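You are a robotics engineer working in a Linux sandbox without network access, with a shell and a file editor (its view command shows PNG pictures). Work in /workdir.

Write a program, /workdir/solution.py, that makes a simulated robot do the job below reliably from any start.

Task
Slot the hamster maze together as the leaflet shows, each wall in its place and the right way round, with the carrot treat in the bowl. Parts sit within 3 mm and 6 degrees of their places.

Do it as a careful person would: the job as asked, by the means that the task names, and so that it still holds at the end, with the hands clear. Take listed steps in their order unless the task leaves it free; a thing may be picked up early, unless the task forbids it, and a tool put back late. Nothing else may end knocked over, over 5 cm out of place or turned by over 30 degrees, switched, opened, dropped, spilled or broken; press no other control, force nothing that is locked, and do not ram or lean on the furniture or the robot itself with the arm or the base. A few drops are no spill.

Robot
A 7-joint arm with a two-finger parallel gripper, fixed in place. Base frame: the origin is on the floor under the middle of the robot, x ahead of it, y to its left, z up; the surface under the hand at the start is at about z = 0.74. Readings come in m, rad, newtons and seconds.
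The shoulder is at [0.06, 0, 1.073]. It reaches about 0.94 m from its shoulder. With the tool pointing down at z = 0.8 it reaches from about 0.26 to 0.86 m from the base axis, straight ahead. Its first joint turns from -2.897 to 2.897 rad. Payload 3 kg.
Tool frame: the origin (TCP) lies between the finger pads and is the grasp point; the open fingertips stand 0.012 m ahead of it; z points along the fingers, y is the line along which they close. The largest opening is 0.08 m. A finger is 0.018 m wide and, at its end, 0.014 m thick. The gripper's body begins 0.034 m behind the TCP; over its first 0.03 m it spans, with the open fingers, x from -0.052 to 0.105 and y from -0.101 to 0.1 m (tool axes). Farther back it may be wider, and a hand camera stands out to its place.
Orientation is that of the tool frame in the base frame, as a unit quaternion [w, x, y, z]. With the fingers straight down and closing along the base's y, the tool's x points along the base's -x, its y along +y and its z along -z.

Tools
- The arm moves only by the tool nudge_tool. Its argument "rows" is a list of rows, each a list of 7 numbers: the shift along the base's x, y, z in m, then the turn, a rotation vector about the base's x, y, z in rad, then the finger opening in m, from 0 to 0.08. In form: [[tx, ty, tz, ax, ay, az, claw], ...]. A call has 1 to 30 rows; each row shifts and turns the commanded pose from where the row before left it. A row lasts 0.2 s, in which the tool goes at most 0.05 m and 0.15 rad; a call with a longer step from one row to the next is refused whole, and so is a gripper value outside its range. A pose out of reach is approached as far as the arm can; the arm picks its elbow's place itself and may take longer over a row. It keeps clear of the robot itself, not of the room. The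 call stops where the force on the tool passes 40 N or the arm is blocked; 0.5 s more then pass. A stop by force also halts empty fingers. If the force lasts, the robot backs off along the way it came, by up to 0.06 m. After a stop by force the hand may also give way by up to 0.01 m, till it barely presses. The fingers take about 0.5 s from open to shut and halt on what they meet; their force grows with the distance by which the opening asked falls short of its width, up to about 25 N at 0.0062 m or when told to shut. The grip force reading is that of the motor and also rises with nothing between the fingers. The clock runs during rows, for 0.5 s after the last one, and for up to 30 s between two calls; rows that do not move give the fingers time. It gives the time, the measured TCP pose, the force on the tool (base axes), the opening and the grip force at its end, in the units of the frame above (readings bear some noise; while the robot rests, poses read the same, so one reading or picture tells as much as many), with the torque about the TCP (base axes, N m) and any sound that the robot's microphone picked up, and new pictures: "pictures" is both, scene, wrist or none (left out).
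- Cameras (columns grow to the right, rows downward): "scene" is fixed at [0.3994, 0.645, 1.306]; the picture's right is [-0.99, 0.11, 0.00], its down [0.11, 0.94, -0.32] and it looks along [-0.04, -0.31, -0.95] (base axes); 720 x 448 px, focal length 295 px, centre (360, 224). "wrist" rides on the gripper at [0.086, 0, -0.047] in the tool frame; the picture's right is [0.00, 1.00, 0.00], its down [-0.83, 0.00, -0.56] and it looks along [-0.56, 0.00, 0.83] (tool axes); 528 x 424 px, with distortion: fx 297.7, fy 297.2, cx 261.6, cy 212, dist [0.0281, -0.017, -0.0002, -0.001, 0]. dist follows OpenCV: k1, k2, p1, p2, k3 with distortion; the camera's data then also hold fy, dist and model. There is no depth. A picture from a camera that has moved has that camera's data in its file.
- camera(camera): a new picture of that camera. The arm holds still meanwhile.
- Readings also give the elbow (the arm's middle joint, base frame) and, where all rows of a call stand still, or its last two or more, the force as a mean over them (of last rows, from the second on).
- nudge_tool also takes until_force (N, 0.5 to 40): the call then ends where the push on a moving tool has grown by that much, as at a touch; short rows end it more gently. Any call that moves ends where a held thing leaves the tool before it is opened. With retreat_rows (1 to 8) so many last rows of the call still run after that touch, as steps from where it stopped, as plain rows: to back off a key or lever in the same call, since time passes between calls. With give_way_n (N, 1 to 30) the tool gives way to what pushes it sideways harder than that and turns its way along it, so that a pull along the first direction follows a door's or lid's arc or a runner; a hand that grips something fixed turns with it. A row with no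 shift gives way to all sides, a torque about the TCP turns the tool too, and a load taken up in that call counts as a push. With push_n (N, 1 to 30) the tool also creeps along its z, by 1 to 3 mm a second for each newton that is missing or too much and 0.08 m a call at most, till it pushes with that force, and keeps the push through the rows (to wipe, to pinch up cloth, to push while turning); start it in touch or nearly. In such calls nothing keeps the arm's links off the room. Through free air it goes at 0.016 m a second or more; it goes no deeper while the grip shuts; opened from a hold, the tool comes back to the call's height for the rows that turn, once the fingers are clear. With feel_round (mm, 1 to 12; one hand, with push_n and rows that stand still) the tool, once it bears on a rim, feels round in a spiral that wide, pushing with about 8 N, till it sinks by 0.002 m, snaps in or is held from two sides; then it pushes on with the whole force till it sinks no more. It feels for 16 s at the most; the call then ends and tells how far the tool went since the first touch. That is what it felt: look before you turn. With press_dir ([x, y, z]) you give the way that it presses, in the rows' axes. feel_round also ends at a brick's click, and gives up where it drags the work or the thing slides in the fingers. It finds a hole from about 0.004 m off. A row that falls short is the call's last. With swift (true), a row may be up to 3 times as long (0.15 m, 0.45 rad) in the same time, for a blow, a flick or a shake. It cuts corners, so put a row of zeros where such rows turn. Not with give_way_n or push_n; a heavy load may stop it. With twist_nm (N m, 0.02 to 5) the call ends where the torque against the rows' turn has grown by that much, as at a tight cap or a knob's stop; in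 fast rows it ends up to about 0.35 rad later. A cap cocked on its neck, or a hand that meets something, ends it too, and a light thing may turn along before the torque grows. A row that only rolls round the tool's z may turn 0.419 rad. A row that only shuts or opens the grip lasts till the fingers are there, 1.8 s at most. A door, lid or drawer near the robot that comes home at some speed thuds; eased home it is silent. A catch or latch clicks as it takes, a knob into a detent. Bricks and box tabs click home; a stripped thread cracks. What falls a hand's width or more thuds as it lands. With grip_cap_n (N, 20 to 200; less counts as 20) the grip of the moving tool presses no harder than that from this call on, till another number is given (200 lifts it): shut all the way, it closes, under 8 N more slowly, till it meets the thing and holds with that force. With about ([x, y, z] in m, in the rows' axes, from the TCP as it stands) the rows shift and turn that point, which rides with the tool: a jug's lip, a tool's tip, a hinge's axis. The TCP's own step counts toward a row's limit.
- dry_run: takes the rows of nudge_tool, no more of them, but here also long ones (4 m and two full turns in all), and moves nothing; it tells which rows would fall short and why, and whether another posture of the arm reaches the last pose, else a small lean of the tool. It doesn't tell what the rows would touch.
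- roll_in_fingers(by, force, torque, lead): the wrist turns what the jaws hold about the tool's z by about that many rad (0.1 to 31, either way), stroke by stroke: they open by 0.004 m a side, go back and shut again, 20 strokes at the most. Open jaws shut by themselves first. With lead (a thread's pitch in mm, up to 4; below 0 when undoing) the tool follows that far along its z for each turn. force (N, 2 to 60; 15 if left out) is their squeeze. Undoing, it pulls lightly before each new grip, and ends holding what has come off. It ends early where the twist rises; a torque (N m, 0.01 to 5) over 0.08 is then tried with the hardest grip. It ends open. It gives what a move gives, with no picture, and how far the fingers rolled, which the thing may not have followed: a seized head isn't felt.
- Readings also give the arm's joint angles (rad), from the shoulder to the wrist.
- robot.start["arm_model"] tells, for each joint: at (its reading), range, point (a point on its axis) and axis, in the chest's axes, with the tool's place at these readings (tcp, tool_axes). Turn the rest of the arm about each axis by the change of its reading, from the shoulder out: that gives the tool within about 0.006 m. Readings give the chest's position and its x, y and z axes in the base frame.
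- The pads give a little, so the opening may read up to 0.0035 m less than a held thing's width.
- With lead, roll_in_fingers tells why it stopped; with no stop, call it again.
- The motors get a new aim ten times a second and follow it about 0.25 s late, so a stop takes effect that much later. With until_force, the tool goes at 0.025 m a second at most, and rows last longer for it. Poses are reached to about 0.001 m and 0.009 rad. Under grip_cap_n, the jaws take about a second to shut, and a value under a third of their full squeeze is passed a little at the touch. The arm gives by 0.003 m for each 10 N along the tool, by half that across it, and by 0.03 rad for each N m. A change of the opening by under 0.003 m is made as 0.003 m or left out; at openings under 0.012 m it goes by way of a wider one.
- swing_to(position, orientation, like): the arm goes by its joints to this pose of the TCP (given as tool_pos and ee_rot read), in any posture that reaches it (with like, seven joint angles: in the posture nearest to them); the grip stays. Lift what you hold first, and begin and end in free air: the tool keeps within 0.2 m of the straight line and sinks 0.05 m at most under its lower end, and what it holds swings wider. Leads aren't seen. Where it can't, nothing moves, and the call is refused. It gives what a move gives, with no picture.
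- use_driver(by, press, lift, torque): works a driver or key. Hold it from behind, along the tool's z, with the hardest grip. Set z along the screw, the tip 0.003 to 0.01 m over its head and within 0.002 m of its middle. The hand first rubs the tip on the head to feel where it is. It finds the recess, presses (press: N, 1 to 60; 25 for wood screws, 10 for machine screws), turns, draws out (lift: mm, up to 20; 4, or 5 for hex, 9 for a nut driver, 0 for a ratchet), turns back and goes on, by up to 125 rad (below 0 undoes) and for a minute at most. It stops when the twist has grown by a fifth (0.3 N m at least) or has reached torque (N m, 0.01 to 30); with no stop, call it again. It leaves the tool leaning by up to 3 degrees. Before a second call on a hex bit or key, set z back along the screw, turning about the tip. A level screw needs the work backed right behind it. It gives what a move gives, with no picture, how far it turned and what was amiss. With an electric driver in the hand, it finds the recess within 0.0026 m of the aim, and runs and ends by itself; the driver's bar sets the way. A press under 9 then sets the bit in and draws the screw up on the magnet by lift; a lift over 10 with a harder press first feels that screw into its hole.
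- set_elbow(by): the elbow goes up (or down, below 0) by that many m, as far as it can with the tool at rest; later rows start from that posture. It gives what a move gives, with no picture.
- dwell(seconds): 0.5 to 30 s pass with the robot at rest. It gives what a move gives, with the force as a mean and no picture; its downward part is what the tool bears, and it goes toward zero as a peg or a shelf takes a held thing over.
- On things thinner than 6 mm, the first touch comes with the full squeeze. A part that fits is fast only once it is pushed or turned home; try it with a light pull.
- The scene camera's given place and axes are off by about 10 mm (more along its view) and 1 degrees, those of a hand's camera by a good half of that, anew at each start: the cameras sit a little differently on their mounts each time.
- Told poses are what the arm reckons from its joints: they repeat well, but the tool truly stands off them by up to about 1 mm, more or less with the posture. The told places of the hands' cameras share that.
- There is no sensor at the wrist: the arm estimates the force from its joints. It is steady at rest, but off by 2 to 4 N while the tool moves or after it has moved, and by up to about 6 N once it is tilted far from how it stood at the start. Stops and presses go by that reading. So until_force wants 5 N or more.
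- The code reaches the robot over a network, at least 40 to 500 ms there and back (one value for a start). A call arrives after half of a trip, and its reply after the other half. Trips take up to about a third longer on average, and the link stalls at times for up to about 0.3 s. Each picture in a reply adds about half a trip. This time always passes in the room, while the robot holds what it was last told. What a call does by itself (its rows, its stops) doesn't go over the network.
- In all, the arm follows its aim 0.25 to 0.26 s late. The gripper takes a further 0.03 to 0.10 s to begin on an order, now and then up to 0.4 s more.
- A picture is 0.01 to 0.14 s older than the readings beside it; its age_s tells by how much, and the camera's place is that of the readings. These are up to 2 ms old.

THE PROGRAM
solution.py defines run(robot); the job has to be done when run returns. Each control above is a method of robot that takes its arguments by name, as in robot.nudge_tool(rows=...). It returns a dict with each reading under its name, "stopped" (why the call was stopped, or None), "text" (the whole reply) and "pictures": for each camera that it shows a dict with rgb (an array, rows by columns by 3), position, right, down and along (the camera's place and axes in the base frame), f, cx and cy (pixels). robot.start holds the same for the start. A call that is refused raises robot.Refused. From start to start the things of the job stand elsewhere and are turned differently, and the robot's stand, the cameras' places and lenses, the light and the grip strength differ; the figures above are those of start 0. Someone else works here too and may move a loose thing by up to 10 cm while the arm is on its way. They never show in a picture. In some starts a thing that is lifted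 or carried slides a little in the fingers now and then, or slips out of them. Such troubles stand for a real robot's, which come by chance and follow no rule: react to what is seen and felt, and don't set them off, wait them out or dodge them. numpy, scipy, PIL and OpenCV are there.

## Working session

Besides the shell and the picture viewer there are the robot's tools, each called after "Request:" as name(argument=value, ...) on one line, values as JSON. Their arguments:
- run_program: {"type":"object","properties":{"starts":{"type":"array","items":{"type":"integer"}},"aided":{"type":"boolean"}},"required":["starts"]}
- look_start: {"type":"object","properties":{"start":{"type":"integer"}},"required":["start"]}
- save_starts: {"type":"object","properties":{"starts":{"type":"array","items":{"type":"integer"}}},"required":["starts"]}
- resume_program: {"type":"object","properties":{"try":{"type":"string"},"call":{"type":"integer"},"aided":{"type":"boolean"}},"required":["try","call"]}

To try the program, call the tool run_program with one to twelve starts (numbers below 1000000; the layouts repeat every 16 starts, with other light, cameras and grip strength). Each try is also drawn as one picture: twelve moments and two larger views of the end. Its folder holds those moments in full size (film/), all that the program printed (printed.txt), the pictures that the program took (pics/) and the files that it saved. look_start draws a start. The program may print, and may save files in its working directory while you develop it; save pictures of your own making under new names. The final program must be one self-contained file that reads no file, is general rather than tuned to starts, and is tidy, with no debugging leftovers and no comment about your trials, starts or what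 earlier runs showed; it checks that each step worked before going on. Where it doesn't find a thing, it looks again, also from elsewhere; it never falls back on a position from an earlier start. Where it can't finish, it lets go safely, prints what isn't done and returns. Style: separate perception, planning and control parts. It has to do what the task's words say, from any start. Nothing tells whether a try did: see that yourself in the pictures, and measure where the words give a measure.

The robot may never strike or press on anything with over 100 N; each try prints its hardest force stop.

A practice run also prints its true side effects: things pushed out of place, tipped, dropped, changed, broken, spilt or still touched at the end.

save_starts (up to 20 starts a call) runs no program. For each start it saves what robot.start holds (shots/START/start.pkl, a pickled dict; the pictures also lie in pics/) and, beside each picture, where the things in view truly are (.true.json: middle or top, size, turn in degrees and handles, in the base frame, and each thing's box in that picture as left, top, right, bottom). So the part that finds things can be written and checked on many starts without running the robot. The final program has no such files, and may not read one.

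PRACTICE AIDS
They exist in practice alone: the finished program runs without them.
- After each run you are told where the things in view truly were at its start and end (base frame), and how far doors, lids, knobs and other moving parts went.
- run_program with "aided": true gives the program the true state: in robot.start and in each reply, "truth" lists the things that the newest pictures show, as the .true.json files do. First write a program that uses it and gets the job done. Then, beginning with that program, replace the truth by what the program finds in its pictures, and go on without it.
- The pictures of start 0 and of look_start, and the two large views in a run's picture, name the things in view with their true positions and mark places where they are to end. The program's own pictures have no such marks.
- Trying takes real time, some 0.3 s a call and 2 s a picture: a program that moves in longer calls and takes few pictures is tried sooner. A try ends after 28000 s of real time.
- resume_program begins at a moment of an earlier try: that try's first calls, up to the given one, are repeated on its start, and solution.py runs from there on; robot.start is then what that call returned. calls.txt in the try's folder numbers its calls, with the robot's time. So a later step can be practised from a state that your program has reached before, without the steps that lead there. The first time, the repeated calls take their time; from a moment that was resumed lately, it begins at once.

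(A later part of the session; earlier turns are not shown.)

View /workdir/v/a.png

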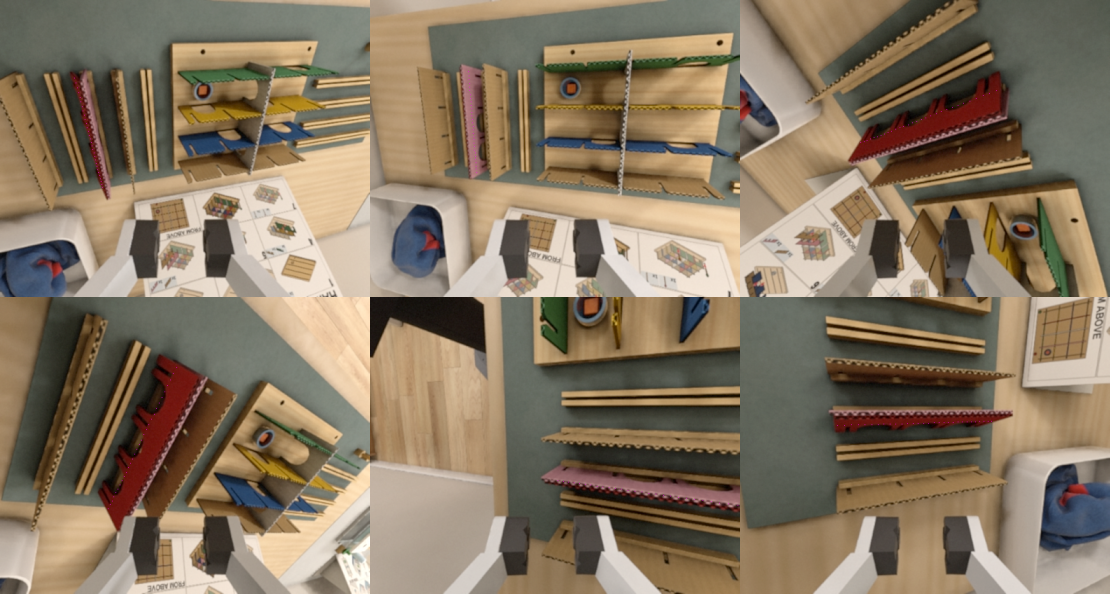

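```bash
cd /workdir && ls && wc -l src/*
```

```text
build.sh
chk.py
cov1.txt
d1.py
d2.py
d_drag.py
d_one.py
d_pry.py
d_w.py
d_x.py
dc.py
dev.py
dev_drop.py
dev_look.py
dev_slip.py
dev_wall.py
e.py
ed.py
fc.pkl
fg6.pkl
fj.txt
fw.pkl
geo.py
last.py
lay.pkl
lg.sh
lint.py
lq.sh
lw.pkl
mkres.py
mont.py
old
old_sol.py
pics
runs
shots
sl.sh
sol.py
solution.py
src
start0
t_all.py
t_b.py
t_bowl.py
t_bowl2.py
t_c.py
t_car.py
t_car2.py
t_cf2.py
t_conf.py
t_cov.py
t_fc.py
t_fd.py
t_fe.py
t_ff.py
t_fg.py
t_fg2.py
t_fg3.py
t_fg4.py
t_fg5.py
t_fg6.py
t_fg7.py
t_fh.py
t_fi.py
t_fj.py
t_fw.py
t_fw2.py
t_fw3.py
t_fw4.py
t_fw5.py
t_fw6.py
t_gx.py
t_held.py
t_lay.py
t_lean.py
t_lw.py
t_mv.py
t_obj.py
t_ov.py
t_p.py
t_plan.py
t_post.py
t_post2.py
t_post3.py
t_pry.py
t_q6.py
t_rail.py
t_reach.py
t_rs.py
t_rs2.py
t_rs3.py
t_rs4.py
t_rs5.py
t_rs6.py
t_sl.py
t_sl2.py
t_slide.py
t_slot.py
t_surv.py
t_tr.py
t_track.py
t_true.py
t_x.py
t_y.py
tl.py
v
xlib.py
xsetup.py
   110 src/10_base.py
   175 src/20_kit.py
   389 src/30_see.py
   578 src/40_parts.py
   577 src/50_plan.py
   106 src/60_arm.py
   710 src/70_job.py
  2645 total
```

```bash
cd /workdir && cat src/40_parts.py
```

```text
def hues(rgb):
    """The logarithms of red to green and of blue to green."""
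    logs = np.log(np.maximum(rgb, 0) + 4)
    return np.stack([logs[..., 0] - logs[..., 1], logs[..., 2] - logs[..., 1]], axis=-1)


def colour_mask(part, rgb):
    """The pixels that have the colour of a bowl, a carrot or a post's head."""
    rgb = cv2.GaussianBlur(rgb, (0, 0), 1.1)
    red, blue = np.moveaxis(hues(rgb), -1, 0)
    if isinstance(part, Bowl):
        return ndimage.binary_fill_holes((blue - red > 0.33) & (blue > 0.06))
    if isinstance(part, Carrot):
        wood = np.median(rgb[(red > 0) & (red < 0.4) & (np.abs(blue + 0.45) < 0.25)], axis=0)
        glossy = (red > hues(wood)[0] + 0.22) & (blue < -0.7 * red) & (blue > -1.6) & (rgb[..., 0] > 0.6 * wood[0])
        return glossy | (red > 0.6) & (blue < -0.65)
    return (red > 0.9) & (blue > -0.7) if part.colour == "red" else (red < -0.35) & (blue < -0.25)


def ground_spots(part, view):
    """Middles of the coloured patches that may be the bowl or the carrot, the likeliest first."""
    height, area = (BOWL_HEIGHT, 0.001) if isinstance(part, Bowl) else (CARROT_SIDE, 0.0003)
    mask = colour_mask(part, view.picture.rgb)
    if not mask.any():
        return []
    ground = view.picture.on_level(view.eye, np.argwhere(mask)[:, ::-1], BOARD_Z + height / 2)
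    mask[mask] = ~hidden([Box(box.frame, box.half + 0.003) for box in view.blockers], view.eye, ground)
    labels, count = ndimage.label(ndimage.binary_opening(mask, iterations=2))
    found = []
    for label in range(1, count + 1):
        hull = cv2.convexHull(np.argwhere(labels == label)[:, ::-1].astype(np.int32))
        pixels = np.argwhere(cv2.fillConvexPoly(np.zeros(mask.shape, np.uint8), hull, 1))[:, ::-1]
        point = view.picture.on_level(view.eye, pixels.mean(axis=0), BOARD_Z + height / 2)[0]
        point = view.picture.on_level(view.eye, pixels.mean(axis=0), ground_level(point) + height / 2)[0]
        depth = apply(inverse(view.eye), point)[2]
        misfit = abs(np.log(len(pixels) * depth ** 2 / view.picture.focal.prod() / area))
        if misfit < 1.3 and on_table(point):
            found.append((misfit, point))
    return [point for _, point in sorted(found, key=lambda item: item[0])]


def head_spots(post, alike, view, other):
    """Points at which both views show the colour of a post's head, not counting the walls that look `alike`."""
    def roundness(view):
        mask = colour_mask(post, view.picture.rgb)
        if mask.any():
            mask[mask] = ~hidden(alike, view.eye, view.picture.on_level(view.eye, np.argwhere(mask)[:, ::-1], TABLE_Z))
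        return cv2.GaussianBlur(np.float32(mask), (0, 0), 4) - cv2.GaussianBlur(np.float32(mask), (0, 0), 12)

    first, second, found = roundness(view), roundness(other), []
    for row, column in np.argwhere((first == ndimage.maximum_filter(first, 11)) & (first > 0.15)):
        line = np.linspace(*(view.picture.on_level(view.eye, (column, row), z)[0] for z in (TABLE_Z, 0.13)), 150)
        free = view.shows(line) & other.shows(line) & (distance_from(view.blockers, line) > 0.002)
        votes = sample(second, other.picture.project(other.eye, line)[None])[0] * free
        if votes.max() > 0.15 and on_table(line[np.argmax(votes)]):
            found.append((-votes.max() - first[row, column], line[np.argmax(votes)]))
    return [point for _, point in sorted(found, key=lambda item: item[0])]


@dataclass
class Cue:
    """Edges to look for in an image of a view. `outline` gives them for a camera place in the part's frame."""
    view: View
    image: np.ndarray
    outline: Callable
    contrast: float


def fit_pose(cues, starts, spread, pivot, reaches=(5, 3, 2)):
    """Fits a part's pose to its edges. From each start it may shift and turn about the pivot by about `spread`.

    Returns the best pose and the share of its edges that were found.
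    """
    def frame_of(p):
        return start @ pose(p[:3] + pivot, p[3:6]) @ pose(np.negative(pivot))

    def misses(p):
        back = inverse(frame_of(p))
        return np.concatenate([e.misses(back @ cue.view.eye) for e, cue in zip(edges, cues)])

    results = []
    for start in starts:
        fit = np.zeros(6)
        for reach in reaches:
            frame = frame_of(fit)
            edges = [cue.view.edges(cue.image, frame, cue.outline(apply(inverse(frame), cue.view.eye[:3, 3])),
                                    reach, cue.contrast) for cue in cues]
            fit = robust_fit(misses, fit, np.maximum(spread, 1e-7), max(0.25 * reach, 0.5))
        good = np.sum(np.exp(-0.5 * (misses(fit) / 0.7) ** 2))
        results.append((frame_of(fit), good / max(sum(e.sought for e in edges), 20)))
    return max(results, key=lambda result: result[1])


def likeliest(cues, frames, shifts, count):
    """Of all the frames, each moved by all the shifts, those whose outlines lie best on the pictures' edges."""
    scores = np.zeros((len(frames), len(shifts)))
    for cue in cues:
        picture, eye = cue.view.picture, cue.view.eye
        slopes = [cv2.Sobel(cv2.GaussianBlur(cue.image, (0, 0), 1.3), -1, *way) / 8 for way in ((1, 0), (0, 1))]
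        for row, frame in zip(scores, frames):
            outline = cue.outline(apply(inverse(frame), eye[:3, 3])).moved(frame)
            outline = outline.only(cue.view.shows(outline.points))
            if len(outline.points):
                pixels = picture.project(eye, outline.points + shifts[:, None])
                slope = sum(np.atleast_3d(sample(image, pixels)) * normal[:, None]
                            for image, normal in zip(slopes, outline.normals(picture, eye).T))
                slope = slope[..., 0] if cue.image.ndim == 2 else np.linalg.norm(slope, axis=2)
                row += np.tanh(slope / (2 * cue.contrast)).sum(axis=1)
    found = []
    for _ in range(count):
        k, j = np.unravel_index(np.argmax(scores), scores.shape)
        scores[k, np.linalg.norm(shifts - shifts[j], axis=1) < 0.005] = -np.inf
        found.append(shifted(frames[k], shifts[j]))
    return found


AROUND = grid(np.arange(-14, 15, 2), np.arange(-14, 15, 2), (-4, 0, 4)) * MM


def round_sides(eye, low, high, count):
    """The two lines that bound a round piece, from a (radius, z) to a higher one, as seen from a point."""
    (r0, z0), (r1, z1) = low, high
    facing = unit(eye * (1, 1, 0))
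    cos = np.clip((r0 + (r1 - r0) * (eye[2] - z0) / (z1 - z0)) / np.linalg.norm(eye[:2]), -0.9, 0.9)
    outs = [cos * facing + way * np.sqrt(1 - cos ** 2) * np.cross(EZ, facing) for way in (-1, 1)]
    return Outline.join([Outline.line(r0 * out + z0 * EZ, r1 * out + z1 * EZ, -out, count) for out in outs])


def round_end(eye, radius, z, inward, count):
    """The arc that bounds the end of a round piece as seen from a point; the piece lies `inward` along z of it."""
    ring = Outline.circle((0, 0, z), radius, 3 * count, -1)
    return ring.only(ring.toward @ unit(eye * (1, 1, 0)) * np.sign((eye[2] - z) * inward) < -0.5)


def bowl_cues(view):
    def rim(eye):
        if eye[2] < BOWL_HEIGHT:
            return round_end(eye, BOWL_RADIUS, BOWL_HEIGHT, -1, 14)
        top = (0, 0, BOWL_HEIGHT)
        return Outline.join([Outline.circle(top, BOWL_BORE, 40), Outline.circle(top, BOWL_RADIUS, 40, -1)])

    def body(eye):
        return Outline.join([round_end(eye, BOWL_FOOT, 0.0008, 1, 16),
                             round_sides(eye, (BOWL_FOOT, 0.002), (BOWL_FOOT, 0.010), 6),
                             round_sides(eye, (BOWL_RADIUS, 0.018), (BOWL_RADIUS, 0.026), 4)])

    return [Cue(view, view.picture.rgb @ np.float32([-0.4, 0, 1]), rim, 2.0), Cue(view, view.picture.rgb, body, 4.0)]


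def carrot_cues(view):
    def outline(eye):
        half, parts = CARROT_SIDE / 2, []
        for along, a, b in ((EX, EY, EZ), (EY, EZ, EX), (EZ, EX, EY)):
            for one, other in ((a, b), (a, -b), (-a, b), (-a, -b)):
                if (eye @ one > half) != (eye @ other > half):
                    middle = (one + other) * half
                    ends = middle + np.outer((-0.8, 0.8), half * along)
                    parts.append(Outline.line(*ends, -one - other, 7))
        return Outline.join(parts)

    red, green, _ = cv2.split(view.picture.rgb)
    return [Cue(view, np.clip((red - green) / (red + green + 15), 0.05, 0.4), outline, 0.025)]


def post_cues(view):
    def body(eye):
        neck, shoulder = POST_HEAD_SPAN
        return Outline.join([round_sides(eye, (POST_RADIUS, 0.016), (POST_RADIUS, 0.085), 14),
                             round_end(eye, POST_HEAD_RADIUS, neck, 1, 10),
                             round_sides(eye, (POST_HEAD_RADIUS, neck + MM), (POST_HEAD_RADIUS, shoulder - MM), 3),
                             round_sides(eye, (0.0060, shoulder + 0.003), (0.0027, POST_HEIGHT - 0.001), 5),
                             round_end(eye, 0.002, POST_HEIGHT, -1, 6)])

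    def tip(eye):
        return Outline.join([round_end(eye, POST_RADIUS, 0.0013, 1, 12),
                             round_sides(eye, (POST_RADIUS, 0.003), (POST_RADIUS, 0.016), 5)])

    return [Cue(view, view.picture.rgb, body, 4.0), Cue(view, view.picture.rgb @ np.float32([1, 0, -1.5]), tip, 2.0)]


def wall_profile(shape):
    """The straight edges of a wall without its doorways, in the wall's middle plane."""
    half, height, (low, high) = shape.half, shape.height, shape.slot_span
    joints = np.r_[-half, shape.slots, half]
    parts = [Outline.line((side * half, 0, 0.003), (side * half, 0, height - 0.003), -side * EX, 10)
             for side in (-1, 1)]
    parts += [Outline.line((x, 0, low + 0.005), (x, 0, high - 0.005), side * EX, 4)
              for slot in shape.slots for x, side in ((slot - 0.0023, -1), (slot + 0.0023, 1))]
    for left, right in zip(joints[:-1], joints[1:]):
        count = round((right - left) / 0.012)
        parts.append(Outline.line((left + 0.004, 0, height), (right - 0.004, 0, height), -EZ, count))
    return Outline.join(parts)


def wall_cues(view, shape, profile=None, face=False):
    """A wall's edges: those of its silhouette, or of the `face` that is turned to the camera."""
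    profile = profile or wall_profile(shape)

    def outline(eye):
        cut_hidden = face | (np.sum((eye - profile.points) * profile.toward, axis=1) > 0)
        to_face = np.outer((cut_hidden - 0.5) * np.sign(eye[1]) * THICKNESS, EY)
        return Outline(profile.points + to_face, profile.along, profile.toward)

    return [Cue(view, view.picture.rgb, outline, 5.0)]


def cues_of(part, views):
    if isinstance(part, Wall):
        return [cue for view in views for cue in wall_cues(view, part.shape)]
    return [cue for view in views for cue in {Bowl: bowl_cues, Carrot: carrot_cues, Post: post_cues}[type(part)](view)]


def locate_bowl(bowl, views, middle):
    """The bowl near a point. It may stand askew, as over the board's edge, or lie on its side."""
    def best(leans):
        starts = likeliest(cues, [pose(middle, lean) @ pose(-bowl.middle) for lean in leans], AROUND, 8)
        return fit_pose(cues, starts, (0.005, 0.005, 0.004, 0.2, 0.2, 0), bowl.middle)

    cues, ways = cues_of(bowl, views), compass(24)
    frame, share = best([0 * EX, *25 * DEG * ways[::3]])
    if share < 0.55:
        frame, share = max((frame, share), best([np.pi * EX, *90 * DEG * ways]), key=lambda result: result[1])
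    level = ground_level(frame[:3, 3])
    if tilt(frame) < 8 * DEG and abs(frame[2, 3] - level) < 0.004:
        rim = apply(frame, (0, 0, BOWL_HEIGHT))
        return fit_pose(cues, [pose((*rim[:2], level))], (0.003, 0.003, 0.0002, 0, 0, 0), bowl.middle, (3, 2))
    return axis_frame(frame[:3, 3], frame[:3, 2]), share


def locate_carrot(carrot, views, middle):
    """The carrot near a point: flat on the ground, unless it fits much better askew."""
    cues, turns = cues_of(carrot, views), np.outer((0, 22, 45, 67), EZ) * DEG
    starts = likeliest(cues, [pose(middle, turn) for turn in turns], AROUND, 4)
    free = fit_pose(cues, starts, (0.004, 0.004, 0.004, 0.2, 0.2, 0.4), carrot.middle)
    middle = np.r_[free[0][:2, 3], ground_level(free[0][:3, 3]) + CARROT_SIDE / 2]
    flat = fit_pose(cues, [pose(middle, turn) for turn in turns], (0.004, 0.004, 0.0005, 0, 0, 0.4), carrot.middle)
    return flat if flat[1] > 0.75 * free[1] else free


def locate_post(post, views, head):
    """A post whose head is near a point. It may stand, lean or lie; its shaft shows as a bar leading off the head."""
    ways = np.vstack([Outline.circle(np.sin(rise) * EZ, np.cos(rise), int(180 * np.cos(rise)) + 1).points
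                      for rise in np.arange(-90, 21, 2) * DEG])
    shafts = head + ways[:, None] * np.linspace(0.018, 0.1, 21)[:, None]
    room = distance_from(views[0].blockers + fixed_boxes(), shafts)
    rests = (room[:, :-4].min(axis=1) > 0) & (room[:, 8:].min(axis=1) < 0.01) & (shafts[:, -1, 2] > TABLE_Z - 0.004)
    ways, shafts = ways[rests], shafts[rests]
    if not rests.any():
        return pose(head), 0.0
    scores = np.zeros(len(ways))
    for view in views:
        image = cv2.GaussianBlur(np.log(view.picture.rgb + 10), (0, 0), 1.5)
        aside = 1.8 * POST_RADIUS * unit(np.cross(ways[:, None], shafts - view.eye[:3, 3]))
        left, middle, right = (sample(image, view.picture.project(view.eye, shafts + k * aside)) for k in (-1, 0, 1))
        contrast = np.minimum(np.linalg.norm(middle - left, axis=2), np.linalg.norm(middle - right, axis=2))
        woody = np.exp(-0.5 * np.sum(((middle[..., ::2] - middle[..., 1:2] - SHAFT_HUE) / (0.25, 0.45)) ** 2, axis=2))
        scores += np.sum(np.where(view.shows(shafts), np.tanh(contrast / 0.3) * woody, 0.4), axis=1)
    starts, pivot = [], POST_HEAD_Z * EZ
    for _ in range(8):
        way = ways[np.argmax(scores)]
        scores[ways @ way > np.cos(5 * DEG)] = 0
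        starts.append(axis_frame(head, -way) @ pose(-pivot))
    frame, share = fit_pose(cues_of(post, views), starts, (0.004, 0.004, 0.004, 0.05, 0.05, 0), pivot, (6, 3, 2))
    return axis_frame(frame[:3, 3], frame[:3, 2]), share


def confirm(part, views, frame):
    """A part at a pose where it was left. A post may also lean, and a bowl may have stuck a little above it."""
    cues = cues_of(part, views)
    if isinstance(part, Wall):
        return fit_pose(cues, [frame], (0.001, 0.0005, 0.0003, 0.02, 0.002, 0.002), np.zeros(3), (2, 2))
    step, rises, play = (0.5, [0], 0.0005) if isinstance(part, Post) else (1, range(0, 14, 2), 0.003)
    leaning = [frame @ pose(rotvec=lean * step * DEG) for lean in grid(*[np.arange(-4 / step, 4.1 / step)] * 2, [0])]
    starts = [frame] + likeliest(cues, leaning, np.outer(rises, MM * EZ), 4)
    return fit_pose(cues, starts, (play, play, play, 0.03, 0.03, 0), np.zeros(3))


def carrot_in_bowl(carrot, view, bowl):
    """Whether enough orange shows in the mouth of the bowl."""
    mouth = np.vstack([Outline.circle(BOWL_HEIGHT * EZ, radius, count).points
                       for radius, count in ((0.003, 6), (0.007, 14), (0.011, 22))])
< truncated lines 282-307 >
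...ll.doors[::-1]) > np.dot(marks, wall.doors) + 0.15
    return frame @ pose(rotvec=np.pi * EZ) if turned_round else frame


def place_in_slot(views, shape, slot):
    """Finds how far along its slot a racked wall stands, by its ends and slits. Also gives their share found."""
    profile = wall_profile(shape)
    profile = profile.only((profile.along[:, 2] > 0.5) & (profile.points[:, 2] > RAIL_Z - BOARD_Z))
    starts = [slot @ pose(shift * MM * EX) for shift in range(-36, 37, 6)]
    found, share = fit_pose([cue for view in views for cue in wall_cues(view, shape, profile)], starts,
                            (0.005, 0.0003, 0, 0.01, 0, 0), np.zeros(3), (4, 2))
    return slot @ pose((inverse(slot) @ found)[0, 3] * EX), share


def still_there(wall, views, before):
    """Whether a wall stands in the slot it came from: its edges and its upper band show there as they did before."""
    shape, changes = wall.shape, []
    for view, then in zip(views, before):
        points = face_points(wall.rest, view.eye, np.add.outer(shape.bays, np.arange(-0.024, 0.025, 0.004)).ravel(),
                             np.linspace(shape.door_height + 0.004, shape.height - 0.004, 6))
        now, earlier = (np.log(np.maximum(each.colours(points), 0) + 10) - np.log(np.median(each.picture.rgb) + 10)
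                        for each in (view, then))
        changes += list(np.abs(now - earlier).max(axis=1)[view.shows(points) & then.shows(points)])
    share, earlier_share = (place_in_slot(each, shape, slot_at(wall.rest))[1] for each in (views, before))
    return np.sum(np.array(changes) < 0.2) > 0.3 * len(changes) and share > 0.65 * earlier_share


def new_paint(wall, view, before):
    """For each pixel, how much it looks like a wall's paint and unlike the same place in an earlier view (0 to 1).

    Where a brown or white wall stood then, a change tells little, as wood and paper look much the same.
    """
    now, then = (cv2.GaussianBlur(each.picture.rgb, (0, 0), 1.2) for each in (view, before))
    ground = view.picture.on_level(view.eye, view.picture.pixels, 0.0).reshape(now.shape)
    change = np.log(now + 10) - np.log(np.maximum(sample(then, before.picture.project(before.eye, ground)), 0) + 10)
    change -= np.median(change, axis=(0, 1))
    change = np.tanh((np.linalg.norm(change - 0.7 * change.mean(axis=2, keepdims=True), axis=2) / 0.08) ** 2)
    if wall.colour in ("brown", "white"):
        change[hidden([wall_box(wall.shape, wall.rest, 0.004)], view.eye, ground)] = 0.35
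    paint = np.array(PAINTS[wall.colour])
    misfit = np.min([np.linalg.norm(hues(now) - gloss * paint, axis=2) for gloss in (0.55, 0.8, 1.1)], axis=0)
    return change * np.exp(-(misfit / (0.2 + 0.15 * np.linalg.norm(paint))) ** 4)


def search_wall(wall, views, before):
    """The rough pose of a wall that has come to a new place since two earlier views.

    Poses are drawn at random, and again and again around those whose card covers the new paint best.
    """
    shape, random = wall.shape, np.random.default_rng(0)
    points = grid(np.linspace(-1, 1, 29) * (shape.half + 0.005), [0], np.linspace(-0.005, shape.height + 0.005, 7))
    card = (wall_box(shape, np.eye(4)).distance(points) < 0) & ~wall.in_doorway(points)
    paints, depths = [new_paint(wall, *pair) for pair in zip(views, before)], [view.depths() for view in views]

    def scores(middles, turns):
        places = middles[:, None] + np.einsum("nij,mj->nmi", turns.as_matrix(), points - wall.middle)
        total = -np.sum(card & (places[..., 2] < TABLE_Z), axis=1)
        for view, paint, depth in zip(views, paints, depths):
            pixels = np.clip(view.picture.project(view.eye, places) + 0.5, 0, view.picture.size - 1)
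            column, row = np.moveaxis(np.int32(pixels), -1, 0)
            seen = np.linalg.norm(places - view.eye[:3, 3], axis=2) < depth[row, column] + 0.004
            total = total + np.sum(np.where(card, seen * (paint[row, column] - 0.3), -0.7 * paint[row, column]), axis=1)
        return total

    patches = cv2.GaussianBlur(paints[0], (0, 0), 6).ravel() ** 4
    pixels = views[0].picture.pixels.reshape(-1, 2)[random.choice(len(patches), 12000, p=patches / patches.sum())]
    middles = views[0].picture.on_level(views[0].eye, pixels, random.uniform(TABLE_Z, 0.08, (len(pixels), 1)))
    turns = Rotation.from_euler("xz", random.uniform(-np.pi, np.pi, (len(pixels), 2)))
    for spread in 0.7 ** np.arange(9):
        best = np.argsort(-scores(middles, turns))[:int(20 + 280 * spread)]
        middles, turns = middles[np.resize(best, 4000)], turns[np.resize(best, 4000)]
        noise = spread * random.normal(size=(4000, 6)) * (np.arange(4000) >= len(best))[:, None]
        middles, turns = middles + 0.012 * noise[:, :3], turns * Rotation.from_rotvec(noise[:, 3:] * (0.3, 0.08, 0.08))
    return pose(middles[0], turns[0].as_rotvec()) @ pose(-wall.middle)


def foot_profile(wall):
    """The edges of a wall's feet and doorways."""
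    shape, doors = wall.shape, np.array(wall.shape.bays)[wall.doors]
    feet = np.sort(np.r_[-shape.half, shape.half, np.add.outer(doors, (-DOOR_HALF, DOOR_HALF)).ravel()])
    lines = [Outline.line((left + 0.003, 0, 0), (right - 0.003, 0, 0), EZ, round((right - left) / 0.014))
             for left, right in feet.reshape(-1, 2)]
    lines += [Outline.line((x, 0, 0.003), (x, 0, shape.door_height - 0.02), (-1) ** (k + 1) * EX, 3)
              for k, x in enumerate(feet[1:-1])]
    lines += [Outline.line((x - 0.005, 0, shape.door_height), (x + 0.005, 0, shape.door_height), EZ, 3) for x in doors]
    return Outline.join(lines)


WALL_PLAY = (0.005, 0.005, 0.005, 0.1, 0.03, 0.03)


def whole_wall_cues(wall, views, face=True):
    profile = Outline.join([wall_profile(wall.shape), foot_profile(wall)])
    return [cue for view in views for cue in wall_cues(view, wall.shape, profile, face)]


def resting_poses(wall, heading, obstacles):
    """The poses near a level frame in which a wall that runs along the frame's x can lie or lean on something."""
    section = np.moveaxis(np.mgrid[0:1, -130:131, -30:130], 0, -1)[0] * MM
    along = np.outer(np.linspace(-0.8, 0.8, 45), wall.shape.half * EX)
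    near = [box for box in obstacles if box.distance(apply(heading, along)).min() < 0.15]
    room = np.min([distance_from(near, apply(heading, section + step)) for step in along], axis=0)
    middles, found = section[42:-42:3, 3:-42:3].reshape(-1, 3), []
    for turn in (pose(rotvec=roll * DEG * EX) for roll in range(0, 360, 5)):
        lines = middles[:, None] + np.outer(np.linspace(-1, 1, 29), apply(turn, wall.middle))
        gaps = ndimage.map_coordinates(room, (lines - section[0, 0]).T[1:] / MM, order=0, mode="nearest")
        rests = (gaps.min(axis=0) > -0.0005) & (np.maximum(gaps[:15].min(axis=0), gaps[14:].min(axis=0)) < 0.004)
        found += [heading @ pose(middle) @ turn @ pose(-wall.middle) for middle in middles[rests]]
    return found


def best_wall(wall, cues, starts):
    """The best fit of a wall from these starts, and its share of edges, which counts less if it is mostly hidden."""
    def fit(start):
        frame, share = fit_pose(cues, [start], WALL_PLAY, wall.middle)
        return frame, share * min(np.mean([cue.view.shows(apply(frame, card)) for cue in cues]) / 0.25, 1)

    card = grid(np.linspace(-1, 1, 15) * wall.shape.half, [0], np.linspace(0.005, wall.shape.height - 0.005, 6))
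    return max(map(fit, starts), key=lambda result: result[1])


def sweep_wall(wall, views, rough, like):
    """The rough pose of a wall that has come to rest near another rough pose and runs the same way as `like`."""
    heading = pose(apply(rough, wall.middle) * (1, 1, 0), np.arctan2(like[1, 0], like[0, 0]) * EZ)
    frames = resting_poses(wall, heading, views[0].blockers + fixed_boxes()) + [wall.home]
    frames += [slot for slot in RACKS[wall.shape] if distance_from(views[0].blockers, apply(slot, wall.middle)) > 0.005]
    cues, shifts = whole_wall_cues(wall, views), np.outer(np.arange(-30, 31, 2) * MM, heading[:3, 0])
    return best_wall(wall, cues, likeliest(cues, frames, shifts, 16))[0]


def fit_wall(wall, views, rough):
    """A wall near a rough pose, whichever way up and round it is."""
    turns = [Rotation.from_euler("xz", turn, degrees=True).as_rotvec()
             for turn in product(np.add.outer((0, 180), range(-24, 25, 6)).ravel(), (0, 180))]
    around = grid(*[np.arange(-6, 7, 3)] * 2, np.arange(-9, 10, 3)) * MM
    lengthwise = np.outer(np.arange(-66, 67, 2), rough[:3, 0]) * MM
    frame, share = rough, 0.0
    for shifts, face in ((around, True), (lengthwise, True), (around, True), (around, False)):
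        cues = whole_wall_cues(wall, views, face)
        starts = likeliest(cues, [frame @ pose(wall.middle, turn) @ pose(-wall.middle) for turn in turns], shifts, 8)
        frame, share = max((frame, share), best_wall(wall, cues, starts), key=lambda result: result[1])
    return frame, share


def locate_wall(wall, views, rough):
    """A wall near a rough pose. If it doesn't fit well there, it is sought more widely by its edges alone."""
    best = fit_wall(wall, views, rough)
    for like in (wall.rest, rough):
        if best[1] < 0.7:
            best = max(best, fit_wall(wall, views, sweep_wall(wall, views, rough, like)), key=lambda result: result[1])
    return best


def clamped(part, frame):
    """A part's pose in the tool frame as the closing jaws leave it: in their middle, with its y across them."""
    up = unit(frame[:3, 2] * (1, 0, 1))
    across = EY * (np.sign(frame[1, 1]) if isinstance(part, Wall) else 1)
    result = pose(frame[:3, 3] * (1, 0, 1))
    result[:3, :3] = np.array([np.cross(across, up), across, up]).T
    return result


def as_held(part, frame, hold):
    """A part's pose, turned about its own z as `clamped` will turn it for this hold."""
    return frame @ hold @ clamped(part, inverse(hold))


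class Held:
    """A part in the fingers. `in_hand` is its pose in the tool frame, `sag` the room it needs below if it slides."""

    def __init__(self, part, in_hand):
        self.part, self.sag = part, part.sag
        self.in_hand = self.gripped = in_hand
        self.pivot = inverse(self.gripped)[:3, 3]

    def slid(self, along, up, turn):
        return self.gripped @ pose(self.pivot + (along, 0, up), turn * EY) @ pose(-self.pivot)

    def measure(self, view):
        """Brings `in_hand` up to date. Returns False if the part has moved too far to be followed."""
        return True


class HeldRound(Held):
    """Follows a bowl or a post in the fingers by its edges."""

    def measure(self, view):
        def fit(starts, spread):
            return fit_pose(cues, [view.tool @ start for start in starts], spread, self.pivot)

        cues = cues_of(self.part, [view])
        turns = np.arange(-9, 10, 3) if isinstance(self.part, Post) else (-8, 0, 8)
        frame, share = fit([self.gripped], (0.0007, 0.0003, 0.0007, 0.01, 0.01, 0))
        if share < 0.75:
            starts = [self.slid(0, up * MM, turn * DEG) for up in range(-15, 4, 3) for turn in turns]
            moved = fit([self.in_hand] + starts, (0.0015, 0.0003, 0.0015, 0.01, 0.03, 0))
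            if moved[1] > share + 0.1:
                frame, share = moved
        if share > 0.3:
            self.in_hand = inverse(view.tool) @ frame
        return True


class HeldWall(Held):
    """Follows a wall in the fingers by the pattern of its corrugated top edge, which the camera sees from close by."""

    def __init__(self, part, in_hand, view):
        super().__init__(part, in_hand)
        shape = part.shape
        self.camera = inverse(view.tool) @ view.eye
        xs = np.arange(-shape.half + 0.003, shape.half - 0.003, 0.0004)
        self.strip = np.stack(np.meshgrid(xs, np.array([-1.1, 0, 1.1]) * MM, shape.height), axis=-1)[:, :, 0]
        pixels = view.picture.project(self.camera, apply(self.gripped, self.strip))
        keep = view.picture.contains(pixels[1], 6) & (np.abs(xs - self.pivot[0]) > 0.014)
        if shape is LONG:
            keep &= np.min(np.abs(xs[:, None] - shape.slots), axis=1) > 0.006
        self.strip = self.strip[:, keep]
        self.slip = np.zeros(3)
        self.pattern = self.read(view.picture, self.slip[None])[0][0]

    def read(self, picture, slips):
        """The top edge's pattern for each slip (along, up, turn), and where it lies in the picture."""
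        x, y, z = np.moveaxis(self.strip - self.pivot, -1, 0)
        along, up, turn = slips.T[..., None, None]
        cos, sin = np.cos(turn), np.sin(turn)
        points = np.stack(np.broadcast_arrays(along + cos * x + sin * z, y, up - sin * x + cos * z), axis=-1)
        pixels = picture.project(self.camera, apply(self.gripped, points + self.pivot))
        grey = np.log(cv2.GaussianBlur(picture.rgb.sum(axis=2), (0, 0), 1.0) + 20)
        values = sample(grey, pixels.reshape(len(slips), -1, 2)).reshape(pixels.shape[:-1])
        return values - ndimage.gaussian_filter1d(values, 12, axis=2), picture.contains(pixels)

    def likeness(self, picture, slips):
        values, inside = self.read(picture, slips)
        a, b = values * inside, self.pattern * inside
        match = np.sum(a * b, axis=(1, 2)) / np.sqrt(np.sum(a * a, axis=(1, 2)) * np.sum(b * b, axis=(1, 2)) + 1e-9)
        return match * np.minimum(inside.mean(axis=(1, 2)) + 0.25, 1)

    def measure(self, view):
        def best(slips):
            likeness = self.likeness(view.picture, slips)
            score = likeness - np.minimum(0.03 * np.linalg.norm(slips[:, :2], axis=1) / MM, 0.06)
            return slips[np.argmax(score)], likeness[np.argmax(score)]

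        slip, likeness = best(np.vstack([grid([0], [0], np.arange(-6, 6, 0.1) * DEG), self.slip]))
        for scale in (0.4, 0.3, 0.3, 0.2, 0.1, 0.05):
            slip, likeness = best(slip + scale * grid(*[np.arange(-2, 3)] * 3) * (MM, MM, DEG))
        if likeness < 0.75 or np.abs(slip[:2]).max() > 0.002:
            self.sag = 0.12
            return False
        self.slip, self.in_hand = slip, self.slid(*slip)
        return True


def follow(part, view):
    """Begins to follow a part that has just been gripped, as far as the camera can see it.

    A post that is gripped by its neck needs no following, as its head keeps it from sliding.
    """
    in_hand = clamped(part, inverse(view.tool) @ part.frame)
    by_neck = isinstance(part, Post) and view.picture.gap < POST_RADIUS + POST_HEAD_RADIUS
    if by_neck or isinstance(part, Carrot) or not in_sight(part, inverse(in_hand)):
        return Held(part, in_hand)
    return HeldWall(part, in_hand, view) if isinstance(part, Wall) else HeldRound(part, in_hand)


def in_sight(part, hold):
    """Whether the camera has a good view of a wall's top edge or a post's shaft, when the part is held like this."""
    if isinstance(part, Wall):
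        return abs(hold[2, 0]) < 5 * DEG and hold[0, 3] * hold[0, 0] < 0.062
    return not isinstance(part, Post) or hold[2, 0] < 5 * DEG
```

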